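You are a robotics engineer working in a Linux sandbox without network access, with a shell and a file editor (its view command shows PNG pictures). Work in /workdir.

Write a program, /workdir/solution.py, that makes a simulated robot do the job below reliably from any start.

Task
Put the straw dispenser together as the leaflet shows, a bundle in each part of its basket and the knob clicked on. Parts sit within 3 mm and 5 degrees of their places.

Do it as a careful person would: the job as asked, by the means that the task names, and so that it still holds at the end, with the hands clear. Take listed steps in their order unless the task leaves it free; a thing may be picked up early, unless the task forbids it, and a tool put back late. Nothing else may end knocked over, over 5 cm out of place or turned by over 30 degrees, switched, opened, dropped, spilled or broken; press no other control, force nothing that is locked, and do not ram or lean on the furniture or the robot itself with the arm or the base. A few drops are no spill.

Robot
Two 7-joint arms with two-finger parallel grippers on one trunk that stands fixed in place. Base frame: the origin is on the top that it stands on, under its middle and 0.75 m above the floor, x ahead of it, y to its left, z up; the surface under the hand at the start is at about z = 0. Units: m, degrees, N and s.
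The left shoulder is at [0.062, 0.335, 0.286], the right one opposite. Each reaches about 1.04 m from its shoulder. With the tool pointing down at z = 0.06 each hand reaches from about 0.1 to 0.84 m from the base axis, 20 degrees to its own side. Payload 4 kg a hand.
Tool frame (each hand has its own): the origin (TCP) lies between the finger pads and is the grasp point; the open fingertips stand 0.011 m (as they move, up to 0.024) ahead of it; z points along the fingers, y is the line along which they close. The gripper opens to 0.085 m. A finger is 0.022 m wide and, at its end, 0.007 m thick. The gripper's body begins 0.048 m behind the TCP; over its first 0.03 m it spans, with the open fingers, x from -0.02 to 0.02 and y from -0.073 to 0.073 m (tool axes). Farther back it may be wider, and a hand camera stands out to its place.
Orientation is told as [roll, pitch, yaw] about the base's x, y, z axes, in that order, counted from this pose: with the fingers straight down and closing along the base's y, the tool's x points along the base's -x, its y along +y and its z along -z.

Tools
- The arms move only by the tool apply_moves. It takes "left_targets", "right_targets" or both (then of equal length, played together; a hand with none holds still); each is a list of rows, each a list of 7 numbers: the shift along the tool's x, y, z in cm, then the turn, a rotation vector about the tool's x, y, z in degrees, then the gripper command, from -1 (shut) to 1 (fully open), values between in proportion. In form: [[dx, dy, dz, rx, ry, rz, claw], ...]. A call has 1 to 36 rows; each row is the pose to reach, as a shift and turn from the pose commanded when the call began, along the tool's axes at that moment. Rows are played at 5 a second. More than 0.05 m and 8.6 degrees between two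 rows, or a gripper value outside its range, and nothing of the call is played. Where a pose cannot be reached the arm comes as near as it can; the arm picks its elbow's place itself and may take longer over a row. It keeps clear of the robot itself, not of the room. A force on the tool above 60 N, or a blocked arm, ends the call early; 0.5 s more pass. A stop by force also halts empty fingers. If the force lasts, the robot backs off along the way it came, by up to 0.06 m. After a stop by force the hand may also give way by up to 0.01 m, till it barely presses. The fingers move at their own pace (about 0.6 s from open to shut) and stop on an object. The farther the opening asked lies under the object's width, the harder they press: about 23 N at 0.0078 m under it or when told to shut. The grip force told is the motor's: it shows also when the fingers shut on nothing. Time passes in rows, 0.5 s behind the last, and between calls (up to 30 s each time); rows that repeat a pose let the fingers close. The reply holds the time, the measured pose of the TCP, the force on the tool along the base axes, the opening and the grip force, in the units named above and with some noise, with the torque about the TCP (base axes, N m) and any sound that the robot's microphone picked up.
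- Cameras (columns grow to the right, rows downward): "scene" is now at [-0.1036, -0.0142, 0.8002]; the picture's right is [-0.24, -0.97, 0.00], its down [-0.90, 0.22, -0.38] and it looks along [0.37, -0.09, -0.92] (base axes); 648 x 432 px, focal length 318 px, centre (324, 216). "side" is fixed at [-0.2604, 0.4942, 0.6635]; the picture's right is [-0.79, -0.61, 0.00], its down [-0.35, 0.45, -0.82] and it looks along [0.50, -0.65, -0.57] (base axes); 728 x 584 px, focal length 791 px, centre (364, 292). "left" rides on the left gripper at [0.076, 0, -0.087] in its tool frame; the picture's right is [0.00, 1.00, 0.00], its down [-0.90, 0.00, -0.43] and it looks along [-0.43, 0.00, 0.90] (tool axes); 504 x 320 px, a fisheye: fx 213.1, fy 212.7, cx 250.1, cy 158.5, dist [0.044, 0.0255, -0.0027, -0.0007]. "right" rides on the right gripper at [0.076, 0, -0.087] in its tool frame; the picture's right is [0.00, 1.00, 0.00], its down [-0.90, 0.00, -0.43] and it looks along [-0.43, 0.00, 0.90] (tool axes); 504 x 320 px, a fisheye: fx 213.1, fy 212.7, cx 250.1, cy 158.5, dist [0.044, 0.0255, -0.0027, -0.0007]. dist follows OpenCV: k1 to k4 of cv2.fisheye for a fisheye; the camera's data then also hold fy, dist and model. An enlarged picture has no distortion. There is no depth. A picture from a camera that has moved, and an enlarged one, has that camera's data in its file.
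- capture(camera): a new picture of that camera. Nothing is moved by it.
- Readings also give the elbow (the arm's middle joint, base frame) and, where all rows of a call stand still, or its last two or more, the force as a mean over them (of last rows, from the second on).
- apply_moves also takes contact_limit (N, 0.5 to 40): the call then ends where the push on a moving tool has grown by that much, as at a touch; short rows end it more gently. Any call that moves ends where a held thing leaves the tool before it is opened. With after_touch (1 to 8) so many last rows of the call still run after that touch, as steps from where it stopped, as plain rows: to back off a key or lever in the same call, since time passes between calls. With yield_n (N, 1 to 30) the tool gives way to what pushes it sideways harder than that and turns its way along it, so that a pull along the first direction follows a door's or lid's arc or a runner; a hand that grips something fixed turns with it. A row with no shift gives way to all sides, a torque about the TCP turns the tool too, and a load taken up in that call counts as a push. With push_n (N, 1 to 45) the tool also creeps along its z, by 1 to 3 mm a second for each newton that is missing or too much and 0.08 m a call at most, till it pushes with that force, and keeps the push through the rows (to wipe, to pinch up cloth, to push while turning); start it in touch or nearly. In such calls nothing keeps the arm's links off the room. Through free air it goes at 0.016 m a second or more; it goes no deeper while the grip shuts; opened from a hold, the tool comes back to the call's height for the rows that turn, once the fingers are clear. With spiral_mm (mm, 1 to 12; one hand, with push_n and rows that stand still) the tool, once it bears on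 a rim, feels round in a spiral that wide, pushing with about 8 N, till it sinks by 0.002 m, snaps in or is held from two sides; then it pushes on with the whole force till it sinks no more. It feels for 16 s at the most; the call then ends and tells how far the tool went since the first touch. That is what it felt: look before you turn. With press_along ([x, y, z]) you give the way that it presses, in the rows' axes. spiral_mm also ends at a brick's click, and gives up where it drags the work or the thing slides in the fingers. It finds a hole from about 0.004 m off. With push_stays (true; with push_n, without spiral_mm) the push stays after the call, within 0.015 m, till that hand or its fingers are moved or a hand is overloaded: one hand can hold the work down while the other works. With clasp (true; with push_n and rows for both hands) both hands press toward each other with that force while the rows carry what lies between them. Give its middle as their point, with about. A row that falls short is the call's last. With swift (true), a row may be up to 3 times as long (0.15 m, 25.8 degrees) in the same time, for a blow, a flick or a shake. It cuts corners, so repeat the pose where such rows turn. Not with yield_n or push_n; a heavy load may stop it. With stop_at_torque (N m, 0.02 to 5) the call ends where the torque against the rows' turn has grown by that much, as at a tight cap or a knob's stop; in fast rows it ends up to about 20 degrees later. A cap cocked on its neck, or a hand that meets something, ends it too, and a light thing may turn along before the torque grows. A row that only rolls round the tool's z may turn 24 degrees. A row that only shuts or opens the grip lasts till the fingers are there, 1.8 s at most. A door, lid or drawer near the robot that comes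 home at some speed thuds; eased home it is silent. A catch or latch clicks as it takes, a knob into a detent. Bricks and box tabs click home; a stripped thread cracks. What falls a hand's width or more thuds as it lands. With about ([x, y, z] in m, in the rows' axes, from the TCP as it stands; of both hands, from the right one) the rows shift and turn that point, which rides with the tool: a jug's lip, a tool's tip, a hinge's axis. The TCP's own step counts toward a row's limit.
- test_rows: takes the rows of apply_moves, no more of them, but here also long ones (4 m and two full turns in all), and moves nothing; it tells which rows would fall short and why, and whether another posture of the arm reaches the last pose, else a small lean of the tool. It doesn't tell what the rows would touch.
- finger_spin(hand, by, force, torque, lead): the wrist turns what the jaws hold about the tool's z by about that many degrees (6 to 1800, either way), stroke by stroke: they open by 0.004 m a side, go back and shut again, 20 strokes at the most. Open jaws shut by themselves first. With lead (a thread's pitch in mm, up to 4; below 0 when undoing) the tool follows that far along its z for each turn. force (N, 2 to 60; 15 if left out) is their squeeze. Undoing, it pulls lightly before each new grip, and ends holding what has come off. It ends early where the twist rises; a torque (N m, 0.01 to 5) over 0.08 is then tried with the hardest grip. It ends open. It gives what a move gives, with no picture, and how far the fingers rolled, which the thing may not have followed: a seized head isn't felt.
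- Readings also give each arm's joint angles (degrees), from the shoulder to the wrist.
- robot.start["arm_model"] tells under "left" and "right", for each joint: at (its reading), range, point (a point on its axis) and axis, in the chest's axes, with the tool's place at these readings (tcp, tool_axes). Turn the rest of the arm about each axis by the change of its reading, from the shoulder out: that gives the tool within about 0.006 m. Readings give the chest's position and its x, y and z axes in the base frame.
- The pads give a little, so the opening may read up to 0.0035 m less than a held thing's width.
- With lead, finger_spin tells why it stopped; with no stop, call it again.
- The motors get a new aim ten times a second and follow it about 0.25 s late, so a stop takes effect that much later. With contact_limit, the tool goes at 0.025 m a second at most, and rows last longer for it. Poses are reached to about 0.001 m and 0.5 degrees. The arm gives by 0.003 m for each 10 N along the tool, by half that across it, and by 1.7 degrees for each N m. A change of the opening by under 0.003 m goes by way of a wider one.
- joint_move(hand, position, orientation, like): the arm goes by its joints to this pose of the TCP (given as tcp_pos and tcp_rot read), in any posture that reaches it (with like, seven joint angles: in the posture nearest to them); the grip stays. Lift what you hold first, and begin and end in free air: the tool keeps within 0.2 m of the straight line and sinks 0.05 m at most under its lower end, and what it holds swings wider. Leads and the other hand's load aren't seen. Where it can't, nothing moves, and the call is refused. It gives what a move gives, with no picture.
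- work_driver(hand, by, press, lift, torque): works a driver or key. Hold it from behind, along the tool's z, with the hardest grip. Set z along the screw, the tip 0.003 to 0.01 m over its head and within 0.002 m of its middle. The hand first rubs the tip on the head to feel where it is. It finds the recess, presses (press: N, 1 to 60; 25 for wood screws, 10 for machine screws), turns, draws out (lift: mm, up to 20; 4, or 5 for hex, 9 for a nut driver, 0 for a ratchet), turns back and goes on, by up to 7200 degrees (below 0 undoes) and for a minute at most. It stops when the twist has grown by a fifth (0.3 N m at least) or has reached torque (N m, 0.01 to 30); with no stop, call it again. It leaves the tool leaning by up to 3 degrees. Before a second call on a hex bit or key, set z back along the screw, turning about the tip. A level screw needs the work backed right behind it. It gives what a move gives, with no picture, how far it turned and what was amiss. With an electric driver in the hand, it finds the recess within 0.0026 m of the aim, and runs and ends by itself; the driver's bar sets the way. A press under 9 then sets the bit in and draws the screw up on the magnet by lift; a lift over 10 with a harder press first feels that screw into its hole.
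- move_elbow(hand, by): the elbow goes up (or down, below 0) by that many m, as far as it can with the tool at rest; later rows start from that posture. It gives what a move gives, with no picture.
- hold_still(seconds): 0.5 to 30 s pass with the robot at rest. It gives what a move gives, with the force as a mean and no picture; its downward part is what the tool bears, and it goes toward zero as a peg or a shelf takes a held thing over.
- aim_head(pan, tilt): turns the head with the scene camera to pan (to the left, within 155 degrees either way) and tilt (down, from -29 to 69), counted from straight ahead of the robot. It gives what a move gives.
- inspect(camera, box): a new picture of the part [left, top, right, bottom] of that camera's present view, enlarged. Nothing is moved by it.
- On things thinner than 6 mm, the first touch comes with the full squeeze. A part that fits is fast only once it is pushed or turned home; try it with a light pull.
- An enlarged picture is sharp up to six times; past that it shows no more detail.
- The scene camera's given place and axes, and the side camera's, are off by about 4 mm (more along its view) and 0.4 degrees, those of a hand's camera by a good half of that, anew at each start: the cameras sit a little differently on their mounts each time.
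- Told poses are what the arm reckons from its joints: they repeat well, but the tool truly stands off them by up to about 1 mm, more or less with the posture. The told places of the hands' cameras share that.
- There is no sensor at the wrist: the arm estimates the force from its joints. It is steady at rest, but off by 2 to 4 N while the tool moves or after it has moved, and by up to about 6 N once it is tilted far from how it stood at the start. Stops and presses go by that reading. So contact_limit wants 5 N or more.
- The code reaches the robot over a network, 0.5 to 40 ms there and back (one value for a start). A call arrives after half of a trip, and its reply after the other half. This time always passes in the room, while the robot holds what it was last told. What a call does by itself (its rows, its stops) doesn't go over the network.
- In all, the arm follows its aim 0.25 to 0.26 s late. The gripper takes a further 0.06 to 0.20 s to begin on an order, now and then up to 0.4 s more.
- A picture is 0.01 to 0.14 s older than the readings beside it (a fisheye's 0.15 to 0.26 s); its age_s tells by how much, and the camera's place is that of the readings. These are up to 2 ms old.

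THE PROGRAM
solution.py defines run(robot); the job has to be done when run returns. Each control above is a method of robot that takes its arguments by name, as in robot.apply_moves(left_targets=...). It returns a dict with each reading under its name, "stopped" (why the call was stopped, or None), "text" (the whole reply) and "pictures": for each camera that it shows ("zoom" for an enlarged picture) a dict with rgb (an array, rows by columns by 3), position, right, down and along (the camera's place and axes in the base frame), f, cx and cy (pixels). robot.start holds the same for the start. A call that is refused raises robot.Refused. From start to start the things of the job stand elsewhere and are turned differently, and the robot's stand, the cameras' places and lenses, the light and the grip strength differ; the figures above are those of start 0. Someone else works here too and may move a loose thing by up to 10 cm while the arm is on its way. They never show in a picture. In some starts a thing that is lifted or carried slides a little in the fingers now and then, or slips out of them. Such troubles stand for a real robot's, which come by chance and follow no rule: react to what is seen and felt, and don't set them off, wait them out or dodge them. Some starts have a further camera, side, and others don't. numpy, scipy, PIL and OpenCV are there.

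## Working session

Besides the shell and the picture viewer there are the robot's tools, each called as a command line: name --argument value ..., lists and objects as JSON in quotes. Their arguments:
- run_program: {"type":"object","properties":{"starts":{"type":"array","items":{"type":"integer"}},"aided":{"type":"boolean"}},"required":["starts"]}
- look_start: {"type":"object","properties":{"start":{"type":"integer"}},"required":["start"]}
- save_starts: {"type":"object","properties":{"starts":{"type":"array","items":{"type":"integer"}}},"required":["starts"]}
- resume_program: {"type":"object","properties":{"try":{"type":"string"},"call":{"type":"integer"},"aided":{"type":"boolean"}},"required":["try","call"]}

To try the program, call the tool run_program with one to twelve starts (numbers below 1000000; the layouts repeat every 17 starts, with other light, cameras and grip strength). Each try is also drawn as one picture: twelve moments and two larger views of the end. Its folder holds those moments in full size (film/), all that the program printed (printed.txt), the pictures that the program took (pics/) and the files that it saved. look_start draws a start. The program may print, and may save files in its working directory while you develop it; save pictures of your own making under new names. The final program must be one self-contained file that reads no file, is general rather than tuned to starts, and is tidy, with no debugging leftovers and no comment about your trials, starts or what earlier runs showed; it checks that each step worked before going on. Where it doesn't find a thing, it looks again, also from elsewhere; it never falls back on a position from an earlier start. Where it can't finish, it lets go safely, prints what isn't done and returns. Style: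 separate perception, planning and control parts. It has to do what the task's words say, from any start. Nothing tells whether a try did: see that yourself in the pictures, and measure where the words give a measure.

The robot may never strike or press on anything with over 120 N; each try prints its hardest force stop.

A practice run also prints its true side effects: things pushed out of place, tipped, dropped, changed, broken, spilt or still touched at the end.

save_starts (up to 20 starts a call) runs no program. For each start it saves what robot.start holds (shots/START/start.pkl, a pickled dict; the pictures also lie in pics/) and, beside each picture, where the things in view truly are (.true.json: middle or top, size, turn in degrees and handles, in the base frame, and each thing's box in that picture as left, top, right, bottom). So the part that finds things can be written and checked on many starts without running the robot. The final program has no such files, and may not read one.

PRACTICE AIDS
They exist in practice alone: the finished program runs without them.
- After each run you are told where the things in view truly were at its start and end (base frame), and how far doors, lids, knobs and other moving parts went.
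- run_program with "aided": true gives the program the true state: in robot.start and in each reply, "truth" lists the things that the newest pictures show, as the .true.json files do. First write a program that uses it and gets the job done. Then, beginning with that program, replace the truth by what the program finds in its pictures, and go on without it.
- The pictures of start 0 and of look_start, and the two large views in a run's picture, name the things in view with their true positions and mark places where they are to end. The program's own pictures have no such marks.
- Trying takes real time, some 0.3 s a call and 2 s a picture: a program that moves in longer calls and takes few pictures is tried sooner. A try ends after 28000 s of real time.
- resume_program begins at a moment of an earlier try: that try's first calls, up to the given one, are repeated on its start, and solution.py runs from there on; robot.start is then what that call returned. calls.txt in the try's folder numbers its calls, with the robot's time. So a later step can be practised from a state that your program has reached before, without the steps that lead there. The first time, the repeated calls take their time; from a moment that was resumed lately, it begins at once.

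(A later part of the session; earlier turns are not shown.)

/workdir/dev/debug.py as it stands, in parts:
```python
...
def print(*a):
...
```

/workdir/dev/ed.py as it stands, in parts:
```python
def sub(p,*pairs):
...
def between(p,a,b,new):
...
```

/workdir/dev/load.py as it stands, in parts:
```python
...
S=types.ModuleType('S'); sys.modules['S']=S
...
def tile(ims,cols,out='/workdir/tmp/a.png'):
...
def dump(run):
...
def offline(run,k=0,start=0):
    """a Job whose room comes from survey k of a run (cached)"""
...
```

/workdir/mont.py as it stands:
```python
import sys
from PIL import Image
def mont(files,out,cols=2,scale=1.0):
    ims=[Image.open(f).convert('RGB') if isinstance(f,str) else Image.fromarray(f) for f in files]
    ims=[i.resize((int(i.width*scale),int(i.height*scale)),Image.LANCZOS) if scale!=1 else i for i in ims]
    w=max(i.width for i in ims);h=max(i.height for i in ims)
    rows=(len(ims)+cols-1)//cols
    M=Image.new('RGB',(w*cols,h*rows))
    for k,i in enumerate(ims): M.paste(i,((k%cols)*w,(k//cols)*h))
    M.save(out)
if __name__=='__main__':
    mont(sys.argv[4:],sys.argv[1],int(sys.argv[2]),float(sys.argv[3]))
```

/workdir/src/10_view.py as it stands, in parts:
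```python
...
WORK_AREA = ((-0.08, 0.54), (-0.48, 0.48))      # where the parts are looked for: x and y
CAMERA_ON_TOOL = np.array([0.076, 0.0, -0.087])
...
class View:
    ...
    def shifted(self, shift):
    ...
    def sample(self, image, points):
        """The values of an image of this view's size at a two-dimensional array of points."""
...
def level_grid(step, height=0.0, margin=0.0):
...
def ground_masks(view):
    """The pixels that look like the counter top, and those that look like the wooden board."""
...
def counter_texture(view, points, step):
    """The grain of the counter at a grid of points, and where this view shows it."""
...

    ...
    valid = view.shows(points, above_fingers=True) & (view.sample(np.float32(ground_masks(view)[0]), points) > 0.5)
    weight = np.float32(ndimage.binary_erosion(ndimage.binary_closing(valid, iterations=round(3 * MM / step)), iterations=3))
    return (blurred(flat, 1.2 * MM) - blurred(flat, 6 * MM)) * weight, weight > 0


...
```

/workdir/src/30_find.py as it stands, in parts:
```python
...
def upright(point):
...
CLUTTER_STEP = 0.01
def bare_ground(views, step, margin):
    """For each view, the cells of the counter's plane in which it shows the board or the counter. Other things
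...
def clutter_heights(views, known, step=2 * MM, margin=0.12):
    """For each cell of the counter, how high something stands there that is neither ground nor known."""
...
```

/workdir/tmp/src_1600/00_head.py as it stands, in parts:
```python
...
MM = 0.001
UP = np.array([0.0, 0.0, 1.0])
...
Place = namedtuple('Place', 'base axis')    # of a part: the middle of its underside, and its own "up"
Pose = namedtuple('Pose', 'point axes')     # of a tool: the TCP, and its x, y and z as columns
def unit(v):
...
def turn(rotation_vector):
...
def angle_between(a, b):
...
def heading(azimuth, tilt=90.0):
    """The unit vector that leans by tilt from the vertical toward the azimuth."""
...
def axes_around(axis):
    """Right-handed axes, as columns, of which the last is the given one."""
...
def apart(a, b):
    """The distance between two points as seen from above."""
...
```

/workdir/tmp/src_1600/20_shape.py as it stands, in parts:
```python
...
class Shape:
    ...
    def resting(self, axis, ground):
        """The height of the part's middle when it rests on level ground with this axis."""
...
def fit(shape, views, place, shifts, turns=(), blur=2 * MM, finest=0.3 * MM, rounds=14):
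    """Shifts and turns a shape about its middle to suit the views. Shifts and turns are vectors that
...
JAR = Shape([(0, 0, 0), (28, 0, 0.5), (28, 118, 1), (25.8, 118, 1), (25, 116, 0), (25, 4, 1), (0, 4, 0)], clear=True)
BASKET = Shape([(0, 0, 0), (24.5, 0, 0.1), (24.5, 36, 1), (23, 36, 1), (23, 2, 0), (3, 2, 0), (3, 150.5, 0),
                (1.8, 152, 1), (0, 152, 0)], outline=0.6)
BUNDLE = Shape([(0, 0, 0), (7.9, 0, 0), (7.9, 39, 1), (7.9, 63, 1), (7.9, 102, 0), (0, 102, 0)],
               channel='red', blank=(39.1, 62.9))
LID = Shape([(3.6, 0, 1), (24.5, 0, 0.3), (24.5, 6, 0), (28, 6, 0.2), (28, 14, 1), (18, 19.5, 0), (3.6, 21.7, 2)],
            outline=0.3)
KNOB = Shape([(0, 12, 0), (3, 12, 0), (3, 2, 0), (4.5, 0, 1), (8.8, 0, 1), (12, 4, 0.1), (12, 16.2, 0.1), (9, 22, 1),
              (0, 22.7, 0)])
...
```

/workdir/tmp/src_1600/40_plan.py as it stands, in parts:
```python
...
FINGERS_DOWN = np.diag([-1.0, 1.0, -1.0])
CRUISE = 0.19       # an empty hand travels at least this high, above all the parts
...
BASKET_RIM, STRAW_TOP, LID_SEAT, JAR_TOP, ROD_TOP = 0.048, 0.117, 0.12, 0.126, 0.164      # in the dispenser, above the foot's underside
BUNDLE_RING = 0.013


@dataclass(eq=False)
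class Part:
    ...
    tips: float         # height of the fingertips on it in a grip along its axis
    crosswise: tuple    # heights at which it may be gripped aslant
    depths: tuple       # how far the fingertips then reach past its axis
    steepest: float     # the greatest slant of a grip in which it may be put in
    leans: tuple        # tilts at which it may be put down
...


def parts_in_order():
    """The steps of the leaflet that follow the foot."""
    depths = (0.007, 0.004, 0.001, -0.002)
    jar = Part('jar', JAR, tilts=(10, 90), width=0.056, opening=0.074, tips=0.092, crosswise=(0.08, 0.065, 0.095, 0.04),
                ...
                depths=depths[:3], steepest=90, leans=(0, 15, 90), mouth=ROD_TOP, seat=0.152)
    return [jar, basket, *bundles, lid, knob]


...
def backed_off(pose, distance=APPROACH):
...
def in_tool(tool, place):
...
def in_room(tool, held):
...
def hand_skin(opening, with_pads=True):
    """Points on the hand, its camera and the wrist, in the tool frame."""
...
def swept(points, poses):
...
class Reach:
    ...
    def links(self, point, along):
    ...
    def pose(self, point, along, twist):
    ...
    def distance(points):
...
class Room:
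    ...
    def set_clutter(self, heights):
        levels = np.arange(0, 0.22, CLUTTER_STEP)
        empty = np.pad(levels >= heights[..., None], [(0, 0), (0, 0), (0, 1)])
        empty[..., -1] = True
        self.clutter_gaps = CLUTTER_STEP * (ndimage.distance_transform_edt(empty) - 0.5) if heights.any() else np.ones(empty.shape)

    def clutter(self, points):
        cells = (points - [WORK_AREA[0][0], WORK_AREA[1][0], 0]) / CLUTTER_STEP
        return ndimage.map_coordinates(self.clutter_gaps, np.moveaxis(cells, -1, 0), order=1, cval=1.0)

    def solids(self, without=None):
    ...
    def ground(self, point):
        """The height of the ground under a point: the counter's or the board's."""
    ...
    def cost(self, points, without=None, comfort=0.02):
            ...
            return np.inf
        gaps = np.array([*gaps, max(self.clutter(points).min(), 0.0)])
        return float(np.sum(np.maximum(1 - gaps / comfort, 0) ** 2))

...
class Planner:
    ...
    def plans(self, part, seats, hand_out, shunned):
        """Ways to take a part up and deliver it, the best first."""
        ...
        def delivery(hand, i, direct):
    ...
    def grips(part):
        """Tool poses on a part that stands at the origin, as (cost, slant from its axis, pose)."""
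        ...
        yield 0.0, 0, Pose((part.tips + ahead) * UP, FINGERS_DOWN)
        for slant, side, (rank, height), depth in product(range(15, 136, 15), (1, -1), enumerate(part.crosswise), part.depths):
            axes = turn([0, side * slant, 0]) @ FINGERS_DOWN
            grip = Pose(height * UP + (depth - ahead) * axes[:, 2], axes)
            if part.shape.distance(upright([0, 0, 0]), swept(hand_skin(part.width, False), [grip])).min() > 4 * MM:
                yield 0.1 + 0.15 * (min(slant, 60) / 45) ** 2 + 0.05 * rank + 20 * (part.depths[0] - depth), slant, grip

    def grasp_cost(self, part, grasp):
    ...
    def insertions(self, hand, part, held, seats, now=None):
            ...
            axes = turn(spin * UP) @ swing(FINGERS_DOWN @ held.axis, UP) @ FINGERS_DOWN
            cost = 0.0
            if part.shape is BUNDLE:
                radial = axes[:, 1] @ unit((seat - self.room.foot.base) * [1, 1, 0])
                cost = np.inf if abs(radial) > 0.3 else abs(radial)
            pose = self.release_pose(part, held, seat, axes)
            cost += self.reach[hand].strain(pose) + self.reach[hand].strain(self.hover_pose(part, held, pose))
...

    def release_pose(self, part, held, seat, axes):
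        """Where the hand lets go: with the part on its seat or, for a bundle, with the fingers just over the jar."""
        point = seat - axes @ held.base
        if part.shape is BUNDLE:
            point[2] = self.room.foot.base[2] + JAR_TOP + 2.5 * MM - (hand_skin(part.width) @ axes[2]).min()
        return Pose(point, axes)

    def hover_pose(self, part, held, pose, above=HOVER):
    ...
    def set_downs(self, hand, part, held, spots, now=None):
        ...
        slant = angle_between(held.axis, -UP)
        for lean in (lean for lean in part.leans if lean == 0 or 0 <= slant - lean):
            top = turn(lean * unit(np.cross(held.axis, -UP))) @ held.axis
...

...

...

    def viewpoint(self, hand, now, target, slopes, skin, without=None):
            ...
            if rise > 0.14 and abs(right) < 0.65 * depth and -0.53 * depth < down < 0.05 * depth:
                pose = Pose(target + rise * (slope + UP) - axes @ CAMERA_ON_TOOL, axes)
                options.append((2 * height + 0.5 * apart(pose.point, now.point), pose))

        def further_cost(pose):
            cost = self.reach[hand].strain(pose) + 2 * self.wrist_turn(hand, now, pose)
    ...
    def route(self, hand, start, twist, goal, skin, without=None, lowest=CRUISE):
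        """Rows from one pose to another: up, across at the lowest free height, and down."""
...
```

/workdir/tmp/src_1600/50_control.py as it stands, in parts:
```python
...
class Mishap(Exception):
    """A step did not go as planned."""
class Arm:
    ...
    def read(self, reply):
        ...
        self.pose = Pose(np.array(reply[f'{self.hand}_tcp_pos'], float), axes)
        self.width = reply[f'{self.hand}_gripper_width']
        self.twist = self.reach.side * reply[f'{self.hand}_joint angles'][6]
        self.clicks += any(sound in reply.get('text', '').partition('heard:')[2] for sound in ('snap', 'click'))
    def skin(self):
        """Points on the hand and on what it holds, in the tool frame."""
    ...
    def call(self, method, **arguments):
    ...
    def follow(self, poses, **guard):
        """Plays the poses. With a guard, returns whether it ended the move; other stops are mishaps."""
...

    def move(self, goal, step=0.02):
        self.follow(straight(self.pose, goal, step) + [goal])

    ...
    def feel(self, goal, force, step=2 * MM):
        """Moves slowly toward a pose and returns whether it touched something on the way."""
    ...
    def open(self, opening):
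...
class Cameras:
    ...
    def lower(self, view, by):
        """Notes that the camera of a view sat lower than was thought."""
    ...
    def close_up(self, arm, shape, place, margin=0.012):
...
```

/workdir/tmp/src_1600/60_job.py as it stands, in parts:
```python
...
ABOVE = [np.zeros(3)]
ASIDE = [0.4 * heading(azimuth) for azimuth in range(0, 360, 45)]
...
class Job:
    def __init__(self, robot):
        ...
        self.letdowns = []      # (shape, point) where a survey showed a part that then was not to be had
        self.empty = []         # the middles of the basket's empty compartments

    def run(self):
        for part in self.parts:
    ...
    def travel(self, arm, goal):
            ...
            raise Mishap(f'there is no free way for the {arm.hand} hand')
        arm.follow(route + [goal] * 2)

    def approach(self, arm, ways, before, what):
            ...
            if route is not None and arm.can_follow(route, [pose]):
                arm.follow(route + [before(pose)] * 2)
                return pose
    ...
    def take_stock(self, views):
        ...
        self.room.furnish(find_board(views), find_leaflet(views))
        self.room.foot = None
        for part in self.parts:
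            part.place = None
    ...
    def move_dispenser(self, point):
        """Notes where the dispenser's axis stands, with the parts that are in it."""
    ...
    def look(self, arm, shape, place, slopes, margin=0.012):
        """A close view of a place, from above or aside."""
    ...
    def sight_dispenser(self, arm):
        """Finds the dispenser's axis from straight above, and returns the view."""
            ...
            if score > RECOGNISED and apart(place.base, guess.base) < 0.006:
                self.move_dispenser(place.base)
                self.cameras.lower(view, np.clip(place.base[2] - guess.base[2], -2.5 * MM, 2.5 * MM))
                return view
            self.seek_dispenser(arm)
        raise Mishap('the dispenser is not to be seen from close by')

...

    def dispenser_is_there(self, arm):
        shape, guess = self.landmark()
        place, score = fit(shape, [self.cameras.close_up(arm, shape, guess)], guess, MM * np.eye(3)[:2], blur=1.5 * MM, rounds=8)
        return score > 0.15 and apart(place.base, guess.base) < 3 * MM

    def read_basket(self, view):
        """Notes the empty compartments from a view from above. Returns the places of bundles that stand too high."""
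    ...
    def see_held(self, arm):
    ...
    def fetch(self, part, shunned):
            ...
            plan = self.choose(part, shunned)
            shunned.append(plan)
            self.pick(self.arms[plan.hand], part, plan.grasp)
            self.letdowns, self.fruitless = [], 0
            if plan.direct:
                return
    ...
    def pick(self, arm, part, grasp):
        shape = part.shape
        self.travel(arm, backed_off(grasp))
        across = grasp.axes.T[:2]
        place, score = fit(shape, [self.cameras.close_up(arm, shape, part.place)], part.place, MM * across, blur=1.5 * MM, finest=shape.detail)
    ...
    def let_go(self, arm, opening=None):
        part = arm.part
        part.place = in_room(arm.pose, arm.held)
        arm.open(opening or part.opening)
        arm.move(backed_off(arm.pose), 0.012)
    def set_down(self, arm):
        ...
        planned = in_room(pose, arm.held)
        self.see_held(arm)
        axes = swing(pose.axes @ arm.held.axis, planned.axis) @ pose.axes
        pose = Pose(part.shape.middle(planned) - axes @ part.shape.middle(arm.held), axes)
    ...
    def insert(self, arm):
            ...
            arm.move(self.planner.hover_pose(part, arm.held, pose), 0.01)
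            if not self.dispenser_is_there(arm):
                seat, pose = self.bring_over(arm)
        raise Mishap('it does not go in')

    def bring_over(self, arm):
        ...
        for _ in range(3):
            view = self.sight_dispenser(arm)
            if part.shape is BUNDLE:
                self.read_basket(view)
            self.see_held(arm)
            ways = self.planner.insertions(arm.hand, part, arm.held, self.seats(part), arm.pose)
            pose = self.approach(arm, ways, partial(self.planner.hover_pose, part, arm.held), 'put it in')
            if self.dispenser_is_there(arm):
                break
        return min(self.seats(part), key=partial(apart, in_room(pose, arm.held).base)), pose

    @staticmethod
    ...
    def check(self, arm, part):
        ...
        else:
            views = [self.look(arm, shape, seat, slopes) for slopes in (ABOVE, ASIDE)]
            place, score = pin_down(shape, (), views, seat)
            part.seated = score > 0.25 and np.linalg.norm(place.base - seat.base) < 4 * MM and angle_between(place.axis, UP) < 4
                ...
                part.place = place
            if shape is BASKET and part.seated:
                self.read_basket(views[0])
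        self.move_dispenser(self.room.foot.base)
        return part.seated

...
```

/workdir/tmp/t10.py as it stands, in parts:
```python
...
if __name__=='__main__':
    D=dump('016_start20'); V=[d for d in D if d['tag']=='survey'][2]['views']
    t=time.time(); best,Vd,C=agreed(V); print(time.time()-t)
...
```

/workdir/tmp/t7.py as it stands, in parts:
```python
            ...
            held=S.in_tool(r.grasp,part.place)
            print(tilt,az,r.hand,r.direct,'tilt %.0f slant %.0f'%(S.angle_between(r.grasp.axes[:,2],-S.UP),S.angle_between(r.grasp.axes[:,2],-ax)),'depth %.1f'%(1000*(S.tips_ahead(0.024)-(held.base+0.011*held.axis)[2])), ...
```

View /workdir/tmp/a.png

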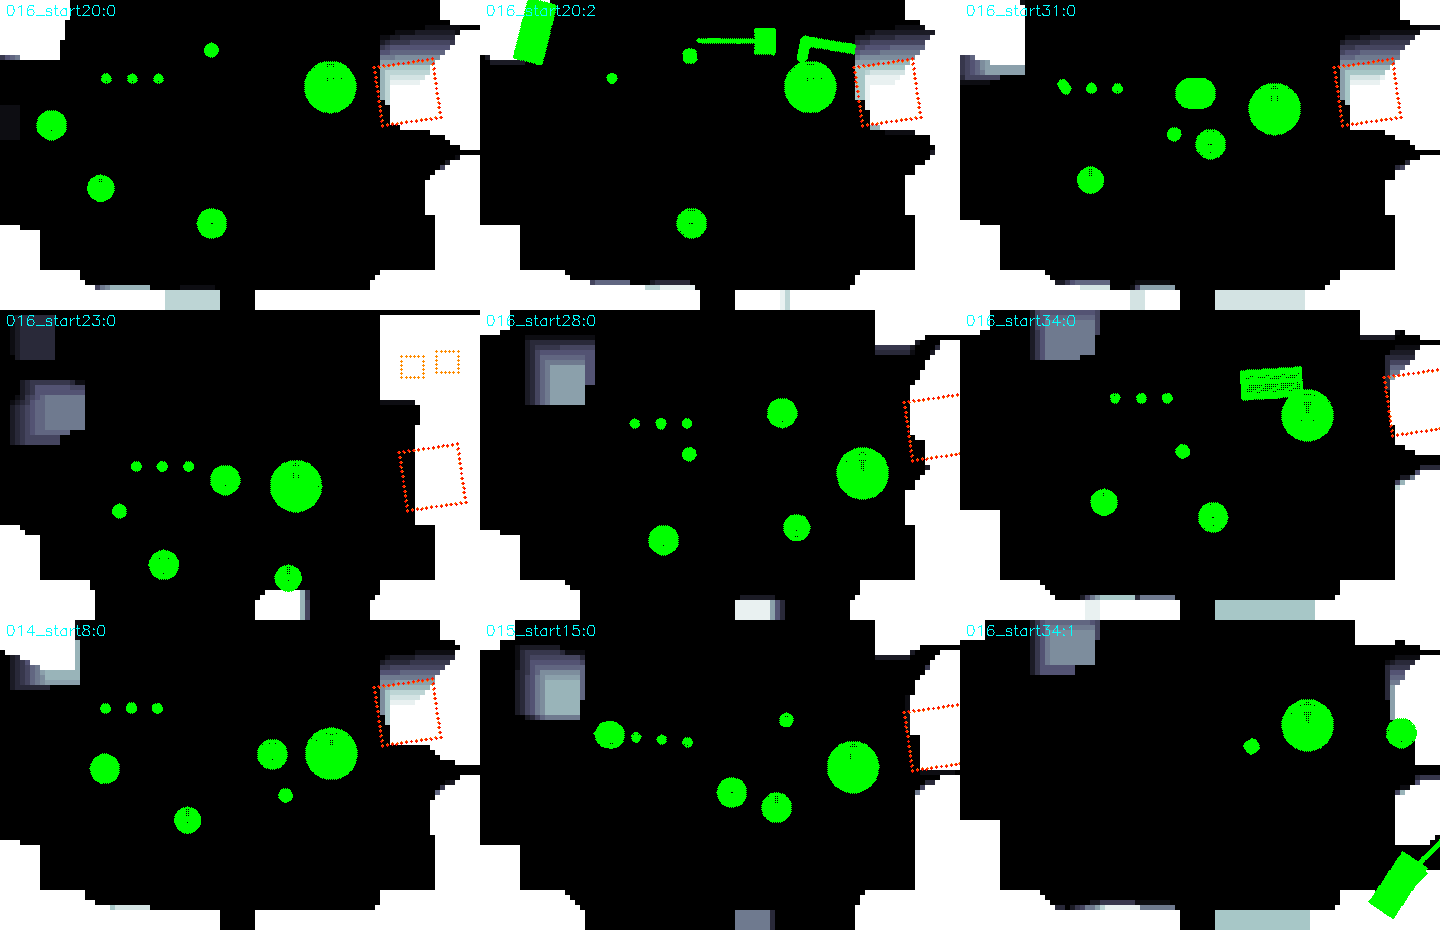

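```bash
cd /workdir && cat > tmp/t12.py <<'E'
exec(open('/workdir/dev/load.py').read())
D=dump('016_start23'); V=[d for d in D if d['tag']=='survey'][0]['views']
pts=S.level_grid(0.002,margin=0.12)
for p in ([0.2,-0.345,0],[0.16,-0.35,0],[0.24,-0.335,0]):
    i,j=np.int32((np.array(p[:2])-pts[0,0,:2])/0.002)
    print(p,[(k,bool(v.sample(np.float32(S.ground_masks(v)[1]),pts)[i,j]>0.5)) for k,(v,b) in enumerate(zip(V,S.bare_ground(V,0.002,0.12))) if b[i,j]])
E
python3 tmp/t12.py; sed -n '/^CLUTTER_STEP/,/^def divider/p' src/30_find.py
```

```text
[0.2, -0.345, 0] [(6, False), (8, False)]
[0.16, -0.35, 0] [(0, False), (6, False), (8, False)]
[0.24, -0.335, 0] [(6, False), (8, False), (9, False)]
CLUTTER_STEP = 0.01


def bare_ground(views, step, margin):
    """For each view, the cells of the counter's plane in which it shows the board or the counter. Other things
    have the counter's colour too, so a second view must show the same grain there."""
    def smooth(image):
        return cv2.GaussianBlur(image, (0, 0), 0.007 / step)

    points = level_grid(step, margin=margin)
    textures = [np.clip(counter_texture(view, points, step)[0], -0.04, 0.04) for view in views]
    energies = [smooth(texture ** 2) + 1e-6 for texture in textures]
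    for i, view in enumerate(views):
        agreement = np.max([smooth(textures[i] * textures[j]) / np.sqrt(energies[i] * energies[j])
                            for j in range(len(views)) if j != i], axis=0)
        counter, wood = (view.sample(np.float32(mask), points) > 0.5 for mask in ground_masks(view))
        counter &= ndimage.binary_erosion(agreement > 0.5, iterations=4)
        yield view.shows(points, above_fingers=True) & ndimage.binary_opening(wood | counter, iterations=2)


def clutter_heights(views, known, step=2 * MM, margin=0.12):
    """For each cell of the counter, how high something stands there that is neither ground nor known."""
    cells, corner = level_grid(CLUTTER_STEP), np.array(WORK_AREA)[:, 0] - margin
    levels = np.arange(0, 0.16, 0.01)
    points = cells[:, :, None] + levels[:, None] * UP
    free = np.broadcast_to(known(cells)[..., None], points.shape[:3]).copy()
    for view, bare in zip(views, bare_ground(views, step, margin)):
        behind = (view.on_level(view.pixels(points))[..., :2] - corner) / step
        free |= ndimage.map_coordinates(bare, np.moveaxis(behind, -1, 0), order=0) & view.shows(points, above_fingers=True)
    heights = 0.01 * np.cumprod(~free, axis=2).sum(axis=2)
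    return ndimage.grey_dilation(ndimage.grey_erosion(heights, 5), 7)


def divider_azimuth(view, rim):
```

```bash
cd /workdir && cat > tmp/t12.py <<'E'
exec(open('/workdir/dev/load.py').read())
D=dump('016_start23'); V=[d for d in D if d['tag']=='survey'][0]['views']
pts=S.level_grid(0.002,margin=0.12); ims=[]
for k in (0,6,8,9):
    t,v=S.counter_texture(V[k],pts,0.002); print(k,np.sqrt(np.mean(np.clip(t[v],-.04,.04)**2)))
    a=np.uint8(np.clip(128+t*2500,0,255))[::-1,::-1][130:330,400:580]; b=V[k].sample(V[k].rgb,pts)[::-1,::-1][130:330,400:580]
    ims+=[cv2.resize(np.dstack([a]*3),None,fx=1.6,fy=1.6),cv2.resize(b,None,fx=1.6,fy=1.6)]
tile(ims,4)
E
python3 tmp/t12.py
```

```text
0 0.027585572
6 0.026702601
8 0.025353415
9 0.02600373
```

View /workdir/tmp/a.png

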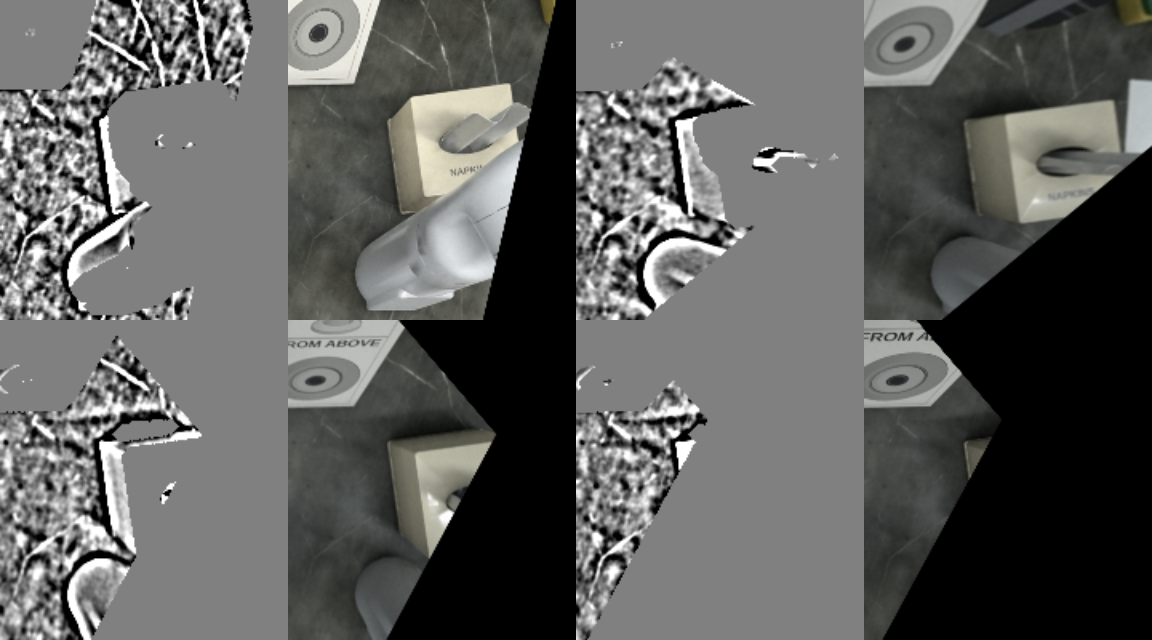

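```bash
cd /workdir && cat > tmp/e.py <<'E'
exec(open('/workdir/dev/ed.py').read())
sub('src/30_find.py',("ndimage.grey_erosion(heights, 5), 7)","ndimage.grey_erosion(heights, 5), 9)"),
("CLUTTER_STEP = 0.01\n","CLUTTER_STEP, CLUTTER_TOP = 0.01, 0.16\n"),
("levels = np.arange(0, 0.16, 0.01)","levels = np.arange(0, CLUTTER_TOP, CLUTTER_STEP)"),
("heights = 0.01 * np.cumprod","heights = CLUTTER_STEP * np.cumprod"))
sub('src/10_view.py',("""    weight = np.float32(ndimage.binary_erosion(ndimage.binary_closing(valid, iterations=round(3 * MM / step)), iterations=3))
""","""    valid = ndimage.binary_closing(valid, iterations=round(3 * MM / step))
    weight = np.float32(ndimage.binary_erosion(valid, iterations=round(6 * MM / step)))
"""))
P='src/40_plan.py'
sub(P,
("""    crosswise: tuple    # heights at which it may be gripped aslant
    depths: tuple       # how far the fingertips then reach past its axis
""","""    waist: tuple        # the heights between which it has that width
    crosswise: tuple    # heights at which it may be gripped aslant
"""),
("""        for slant, side, (rank, height), depth in product(range(15, 136, 15), (1, -1), enumerate(part.crosswise), part.depths):
            axes = turn([0, side * slant, 0]) @ FINGERS_DOWN
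            grip = Pose(height * UP + (depth - ahead) * axes[:, 2], axes)
            if part.shape.distance(upright([0, 0, 0]), swept(hand_skin(part.width, False), [grip])).min() > 4 * MM:
                yield 0.1 + 0.15 * (min(slant, 60) / 45) ** 2 + 0.05 * rank + 20 * (part.depths[0] - depth), slant, grip
""","""        waist = np.linspace(*part.waist, 50)[:, None] * UP
        for slant, side, (rank, height) in product(range(15, 136, 15), (1, -1), enumerate(part.crosswise)):
            axes = turn([0, side * slant, 0]) @ FINGERS_DOWN
            for depth in np.array([-4, -1, 2, 5, 9, 14]) * MM:
                grip = Pose(height * UP + (depth - ahead) * axes[:, 2], axes)
                x, _, z = ((waist - grip.point) @ axes).T
                bite = np.minimum(PAD_HALF - np.abs(x), ahead - z).max()    # how far inside the pads' border it touches them
                gap = part.shape.distance(upright([0, 0, 0]), swept(hand_skin(part.width, False), [grip])).min()
                if bite > 3 * MM and gap > 4 * MM:
                    yield 0.15 * (min(slant, 60) / 45) ** 2 + 0.05 * rank + 0.18 * PAD_HALF / bite - 5 * depth, slant, grip
"""),
("BUNDLE_RING = 0.013\n","BUNDLE_RING = 0.013\nPAD_HALF = 0.011\n"),
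("""        levels = np.arange(0, 0.22, CLUTTER_STEP)
        empty = np.pad(levels >= heights[..., None], [(0, 0), (0, 0), (0, 1)])
        empty[..., -1] = True
        self.clutter_gaps = CLUTTER_STEP * (ndimage.distance_transform_edt(empty) - 0.5) if heights.any() else np.ones(empty.shape)
""","""        \"\"\"Beyond the work area, clutter is taken to stand everywhere.\"\"\"
        filled = np.arange(0.5, 22) * CLUTTER_STEP < np.pad(heights, 1, constant_values=CLUTTER_TOP)[..., None]
        outside, inside = (np.maximum(ndimage.distance_transform_edt(cells) - 0.5, 0) for cells in (~filled, filled))
        self.clutter_gaps = CLUTTER_STEP * (outside - inside)
"""),
("""        cells = (points - [WORK_AREA[0][0], WORK_AREA[1][0], 0]) / CLUTTER_STEP
        return ndimage.map_coordinates(self.clutter_gaps, np.moveaxis(cells, -1, 0), order=1, cval=1.0)
""","""        cells = (points - [WORK_AREA[0][0], WORK_AREA[1][0], 0]) / CLUTTER_STEP + [1, 1, -0.5]
        return ndimage.map_coordinates(self.clutter_gaps, np.moveaxis(cells, -1, 0), order=1, mode='nearest')
"""),
("max(self.clutter(points).min(), 0.0)])","self.clutter(points).min()])"),
("""            cost = 0.0
            if part.shape is BUNDLE:
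                radial = axes[:, 1] @ unit((seat - self.room.foot.base) * [1, 1, 0])
                cost = np.inf if abs(radial) > 0.3 else abs(radial)
""","""            radial = abs(axes[:, 1] @ unit((seat - self.room.foot.base) * [1, 1, 0]))     # a finger would be by the rod
            cost = np.inf if radial > (0.3 if axes[2, 2] < -0.6 else 0.55) else radial
"""),
("""        point = seat - axes @ held.base
        if part.shape is BUNDLE:
            point[2] = self.room.foot.base[2] + JAR_TOP + 2.5 * MM - (hand_skin(part.width) @ axes[2]).min()
        return Pose(point, axes)
""","""        pose = Pose(seat - axes @ held.base, axes)
        if part.shape is not BUNDLE:
            return pose
        x, y, z = (swept(hand_skin(part.width), [pose]) - self.room.foot.base).T
        return shifted(pose, (JAR_TOP + 2.5 * MM - z[np.hypot(x, y) < JAR.radius + 6 * MM].min()) * UP)
"""),
("if lean == 0 or 0 <= slant - lean):","if lean < slant + 20):"),
("""                pose = Pose(target + rise * (slope + UP) - axes @ CAMERA_ON_TOOL, axes)
                options.append((2 * height + 0.5 * apart(pose.point, now.point), pose))
""","""                pose = Pose(target + rise * (slope + UP) - axes @ CAMERA_ON_TOOL, axes)
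                hidden = np.max(unit(skin[skin[:, 2] > 0] - CAMERA_ON_TOOL) @ unit(-(slope + UP) @ axes)) > np.cos(0.032 / rise)
                options.append((2 * height + 0.5 * apart(pose.point, now.point) + hidden, pose))
"""))
between(P,"    depths = (0.007, 0.004","    return [jar, basket",'''    jar = Part('jar', JAR, tilts=(10, 90), width=0.056, opening=0.074, tips=0.092, waist=(0, 0.118),
               crosswise=(0.08, 0.065, 0.095, 0.04), steepest=0, leans=(0, 90), mouth=0.022, seat=0.008)
    basket = Part('basket', BASKET, tilts=(11, 95), width=0.006, opening=0.034, tips=0.124, waist=(0.04, 0.15),
                  crosswise=(0.12, 0.09, 0.065), steepest=0, leans=(0, 10, 95), mouth=JAR_TOP, seat=0.012)
    bundles = [Part(f'bundle {n}', BUNDLE, tilts=(90,), width=0.0163, opening=0.034, tips=0.091, waist=(0, 0.102),
                    crosswise=(0.096, 0.08), steepest=90, leans=(0, 90), mouth=ROD_TOP, seat=0.015) for n in (1, 2, 3)]
    lid = Part('lid', LID, tilts=(12, 180), width=0.056, opening=0.074, tips=0.0075, waist=(0.006, 0.014),
               crosswise=(0.01,), steepest=0, leans=(0, 20, 60, 72), mouth=ROD_TOP, seat=LID_SEAT)
    knob = Part('knob', KNOB, tilts=(90, 120, 180), width=0.024, opening=0.042, tips=0.004, waist=(0.004, 0.016),
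                crosswise=(0.011,), steepest=90, leans=(0, 15, 90), mouth=ROD_TOP, seat=0.152)
''')
C='src/50_control.py'
sub(C,
("""        self.width = reply[f'{self.hand}_gripper_width']
""","""        self.width, self.elbow = reply[f'{self.hand}_gripper_width'], np.array(reply[f'{self.hand}_elbow'])
"""),
("""    def move(self, goal, step=0.02):
""","""    def cruise(self, route):
        \"\"\"Follows a route through free air. The elbow, which tends to sink on the way, is kept up.\"\"\"
        for stage in np.array_split(np.arange(len(route)), 1 + len(route) // 14):
            self.follow([route[i] for i in stage] + route[-1:] * 2 * (stage[-1] == len(route) - 1))
            sunk = (self.reach.shoulder + self.reach.links(self.pose.point, self.pose.axes[:, 2])[0] - self.elbow)[2]
            if sunk > 0.04:
                self.call(self.robot.move_elbow, hand=self.hand, by=float(sunk))

    def move(self, goal, step=0.02):
"""))
J='src/60_job.py'
sub(J,
("arm.follow(route + [goal] * 2)","arm.cruise(route)"),
("arm.follow(route + [before(pose)] * 2)","arm.cruise(route)"),
("""        self.empty = []         # the middles of the basket's empty compartments
""","""        self.empty = []         # the middles of the basket's empty compartments
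        self.sighted_by = None  # the hand whose camera last found the dispenser's axis
"""),
("""        self.room.foot = None
        for part in self.parts:""","""        self.room.foot = self.sighted_by = None
        for part in self.parts:"""),
("""                self.move_dispenser(place.base)
                self.cameras.lower(view, np.clip(place.base[2] - guess.base[2], -2.5 * MM, 2.5 * MM))
                return view
""","""                self.move_dispenser(place.base)
                self.cameras.lower(view, np.clip(place.base[2] - guess.base[2], -2.5 * MM, 2.5 * MM))
                self.sighted_by = arm.hand
                return view
"""),
("""        place, score = fit(shape, [self.cameras.close_up(arm, shape, guess)], guess, MM * np.eye(3)[:2], blur=1.5 * MM, rounds=8)
        return score > 0.15 and apart(place.base, guess.base) < 3 * MM
""","""        view = self.cameras.close_up(arm, shape, guess)
        across = axes_around(unit(guess.base - view.origin)).T[:2]
        place, score = fit(shape, [view], guess, MM * across, blur=1.5 * MM, rounds=8)
        return score > 0.15 and np.linalg.norm(place.base - guess.base) < 3 * MM
"""),
("""            shunned.append(plan)
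            self.pick(""","""            shunned.append(plan)
            if plan.direct and self.sighted_by != plan.hand:
                self.take_aim(self.arms[plan.hand], part)
            self.pick("""),
("""    def dispenser_is_there(self, arm):""","""    def take_aim(self, arm, part):
        view = self.sight_dispenser(arm)
        if part.shape is BUNDLE:
            self.read_basket(view)

    def dispenser_is_there(self, arm):"""),
("""        self.travel(arm, backed_off(grasp))
        across""","""        before = backed_off(grasp)
        self.travel(arm, shifted(before, max(CRUISE - before.point[2], 0) * UP))
        if arm.feel(before, 9, 4 * MM):
            raise Mishap('the hand met something on the way down')
        arm.move(before)
        across"""),
("""            view = self.sight_dispenser(arm)
            if part.shape is BUNDLE:
                self.read_basket(view)
            self.see_held(arm)
            ways""","""            self.see_held(arm)
            ways"""),
("""            if self.dispenser_is_there(arm):
                break
        return min(self.seats(part), key=partial(apart, in_room(pose, arm.held).base)), pose
""","""            if self.dispenser_is_there(arm) or attempt == 2:
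                return min(self.seats(part), key=partial(apart, in_room(pose, arm.held).base)), pose
            self.take_aim(arm, part)
"""),
("""        part = arm.part
        for _ in range(3):
            self.see_held(arm)""","""        part = arm.part
        for attempt in range(3):
            self.see_held(arm)"""),
("""            if not self.dispenser_is_there(arm):
                seat, pose""","""            if not self.dispenser_is_there(arm):
                self.take_aim(arm, part)
                seat, pose"""),
("""            views = [self.look(arm, shape, seat, slopes) for slopes in (ABOVE, ASIDE)]
""","""            views = [self.look(arm, shape, seat, slopes) for slopes in (ASIDE, ABOVE)]
"""),
("""            if shape is BASKET and part.seated:
                self.read_basket(views[0])
        self.move_dispenser(self.room.foot.base)
""","""            if part.seated and shape is not KNOB:
                self.take_aim(arm, self.parts[self.parts.index(part) + 1])
        self.move_dispenser(self.room.foot.base)
"""))
E
python3 tmp/e.py && sed -n '/def check/,$p' src/60_job.py | head -30; cat > tmp/t13.py <<'E'
exec(open('/workdir/dev/load.py').read())
job=offline('016_start20',0); P=job.planner
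V=[d for d in dump('016_start20') if d['tag']=='survey'][0]['views']; job.room.set_clutter(S.clutter_heights(V,S.partial(job.room.taken,margin=0.012))); del V
orig=[p.place for p in job.parts]
for idx,tilts in ((0,(90,)),(1,(90,100)),(4,(90,)),(5,(168,180)),(6,(90,120,180))):
    part=job.parts[idx]
    for p,o in zip(job.parts,orig): p.seated=job.parts.index(p)<idx; p.place=o
    job.move_dispenser(job.room.foot.base); job.empty=[job.room.foot.base+0.013*S.heading(171)]
    print(part.name,len(list(P.grips(part))),'grips')
    for tilt in tilts:
        for mid,az in (([0.22,-0.08],0),([0.22,-0.08],180),([0.44,-0.1],260))[1 if tilt==180 else 0:]:
            ax=S.heading(az,tilt); m=np.array([*mid,0.]); m[2]=part.shape.resting(ax,job.room.ground(m))
            part.place=S.Place(m-0.5*part.shape.height*ax,ax); t=time.time()
            r=next(P.plans(part,job.seats(part),'left',[]),None)
            if r is None: print('  ',tilt,mid,az,None,'%.1fs'%(time.time()-t)); continue
            held=S.in_tool(r.grasp,part.place); end=S.in_room(r.delivery,held)
            print('  ',tilt,mid,az,r.hand,'direct' if r.direct else 'staged','tilt %.0f slant %.0f'%(S.angle_between(r.grasp.axes[:,2],-S.UP),S.angle_between(r.grasp.axes[:,2],-ax)),'low %.1f cost %.2f'%(1000*S.swept(S.hand_skin(part.width),[r.grasp])[:,2].min(),P.grasp_cost(part,r.grasp)),'| tilt %.0f camz %.1f lean %.0f'%(S.angle_between(r.delivery.axes[:,2],-S.UP),r.delivery.axes[2,0],S.angle_between(end.axis,S.UP)),np.round(end.base*1000),'%.1fs'%(time.time()-t))
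E
python3 tmp/t13.py
```

```text
    def check(self, arm, part):
        """Looks whether a part sits in its place. One that is found there askew can be taken up again."""
        shape, seat = part.shape, upright(self.room.foot.base + part.seat * UP)
        if shape is BUNDLE:
            raised = self.read_basket(self.sight_dispenser(arm))
            part.seated = 3 - len(self.empty) > sum(other.seated for other in self.parts if other.shape is BUNDLE)
            if raised:
                part.place = raised[0]
        else:
            views = [self.look(arm, shape, seat, slopes) for slopes in (ASIDE, ABOVE)]
            place, score = pin_down(shape, (), views, seat)
            part.seated = score > 0.25 and np.linalg.norm(place.base - seat.base) < 4 * MM and angle_between(place.axis, UP) < 4
            if score > RECOGNISED and not part.seated:
                part.place = place
            if part.seated and shape is not KNOB:
                self.take_aim(arm, self.parts[self.parts.index(part) + 1])
        self.move_dispenser(self.room.foot.base)
        return part.seated


def run(robot):
    Job(robot).run()
jar 277 grips
   90 [0.22, -0.08] 0 left staged tilt 45 slant 45 low 10.3 cost 0.00 | tilt 45 camz 0.7 lean 0 [ 240. -210.    0.] 27.9s
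   90 [0.22, -0.08] 180 left staged tilt 33 slant 60 low 6.1 cost 0.00 | tilt 60 camz -0.9 lean 0 [ 240. -210.    0.] 41.1s
   90 [0.44, -0.1] 260 left staged tilt 21 slant 75 low 11.5 cost 0.28 | tilt 15 camz -0.3 lean 90 [ 299. -210.   28.] 34.7s
basket 216 grips
   90 [0.22, -0.08] 0 left staged tilt 45 slant 45 low 6.8 cost 0.28 | tilt 35 camz 0.6 lean 10 [ 247. -199.    4.] 57.2s
   90 [0.22, -0.08] 180 left staged tilt 15 slant 75 low 8.1 cost 0.00 | tilt 65 camz -0.9 lean 10 [ 227. -150.    4.] 39.3s
   90 [0.44, -0.1] 260 left staged tilt 15 slant 75 low 16.8 cost 0.39 | tilt 65 camz -0.9 lean 10 [ 247. -139.    4.] 41.7s
   100 [0.22, -0.08] 0 right staged tilt 40 slant 60 low 5.1 cost 0.00 | tilt 60 camz 0.9 lean 0 [120. 210.   0.] 35.3s
   100 [0.22, -0.08] 180 left staged tilt 25 slant 75 low 6.3 cost 0.00 | tilt 65 camz -0.9 lean 10 [ 247. -139.    4.] 28.7s
   100 [0.44, -0.1] 260 left staged tilt 10 slant 90 low 7.9 cost 0.59 | tilt 5 camz -0.1 lean 95 [ 316. -210.   28.] 23.3s
bundle 3 169 grips
   90 [0.22, -0.08] 0 left direct tilt 15 slant 75 low 3.1 cost 0.14 | tilt 75 camz -1.0 lean 0 [ 348. -184.   60.] 39.6s
   90 [0.22, -0.08] 180 left direct tilt 15 slant 75 low 3.1 cost 0.14 | tilt 75 camz -1.0 lean 0 [ 348. -184.   44.] 24.8s
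   90 [0.44, -0.1] 260 left staged tilt 0 slant 90 low 2.9 cost 1.06 | tilt 0 camz 0.0 lean 90 [314. -65.   8.] 20.2s
lid 71 grips
   168 [0.22, -0.08] 0 right staged tilt 48 slant 120 low 1.6 cost 0.46 | tilt 60 camz 0.9 lean 60 [188. 295.  21.] 2.9s
   168 [0.22, -0.08] 180 right staged tilt 48 slant 120 low 3.5 cost 1.23 | tilt 60 camz 0.9 lean 60 [188. 295.  21.] 4.2s
   168 [0.44, -0.1] 260 None 1.4s
   180 [0.22, -0.08] 180 right staged tilt 45 slant 135 low 2.5 cost 0.25 | tilt 63 camz 0.9 lean 72 [189. 295.  25.] 2.2s
   180 [0.44, -0.1] 260 right staged tilt 45 slant 135 low 2.5 cost 0.80 | tilt 63 camz 0.9 lean 72 [189. 295.  25.] 2.3s
knob 77 grips
   90 [0.22, -0.08] 0 left direct tilt 0 slant 90 low 3.0 cost 0.16 | tilt 90 camz -1.0 lean 0 [ 361. -186.  152.] 0.8s
   90 [0.22, -0.08] 180 left direct tilt 0 slant 90 low 3.0 cost 0.16 | tilt 90 camz -1.0 lean 0 [ 361. -186.  152.] 0.7s
   90 [0.44, -0.1] 260 left direct tilt 15 slant 75 low 7.2 cost 0.95 | tilt 75 camz -1.0 lean 0 [ 361. -186.  152.] 6.0s
   120 [0.22, -0.08] 0 left staged tilt 15 slant 105 low 5.6 cost 0.00 | tilt 15 camz 0.3 lean 90 [320. -66.  12.] 18.6s
   120 [0.22, -0.08] 180 left staged tilt 0 slant 120 low 11.3 cost 0.00 | tilt 30 camz -0.5 lean 90 [320. -66.  12.] 19.6s
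   120 [0.44, -0.1] 260 right staged tilt 19 slant 135 low 7.4 cost 0.53 | tilt 45 camz -0.7 lean 90 [280. -84.  12.] 7.2s
   180 [0.22, -0.08] 180 right staged tilt 45 slant 135 low 4.6 cost 0.01 | tilt 45 camz 0.7 lean 90 [190. 294.  12.] 2.7s
   180 [0.44, -0.1] 260 right staged tilt 45 slant 135 low 4.6 cost 0.09 | tilt 45 camz 0.7 lean 90 [190. 294.  12.] 2.8s
```

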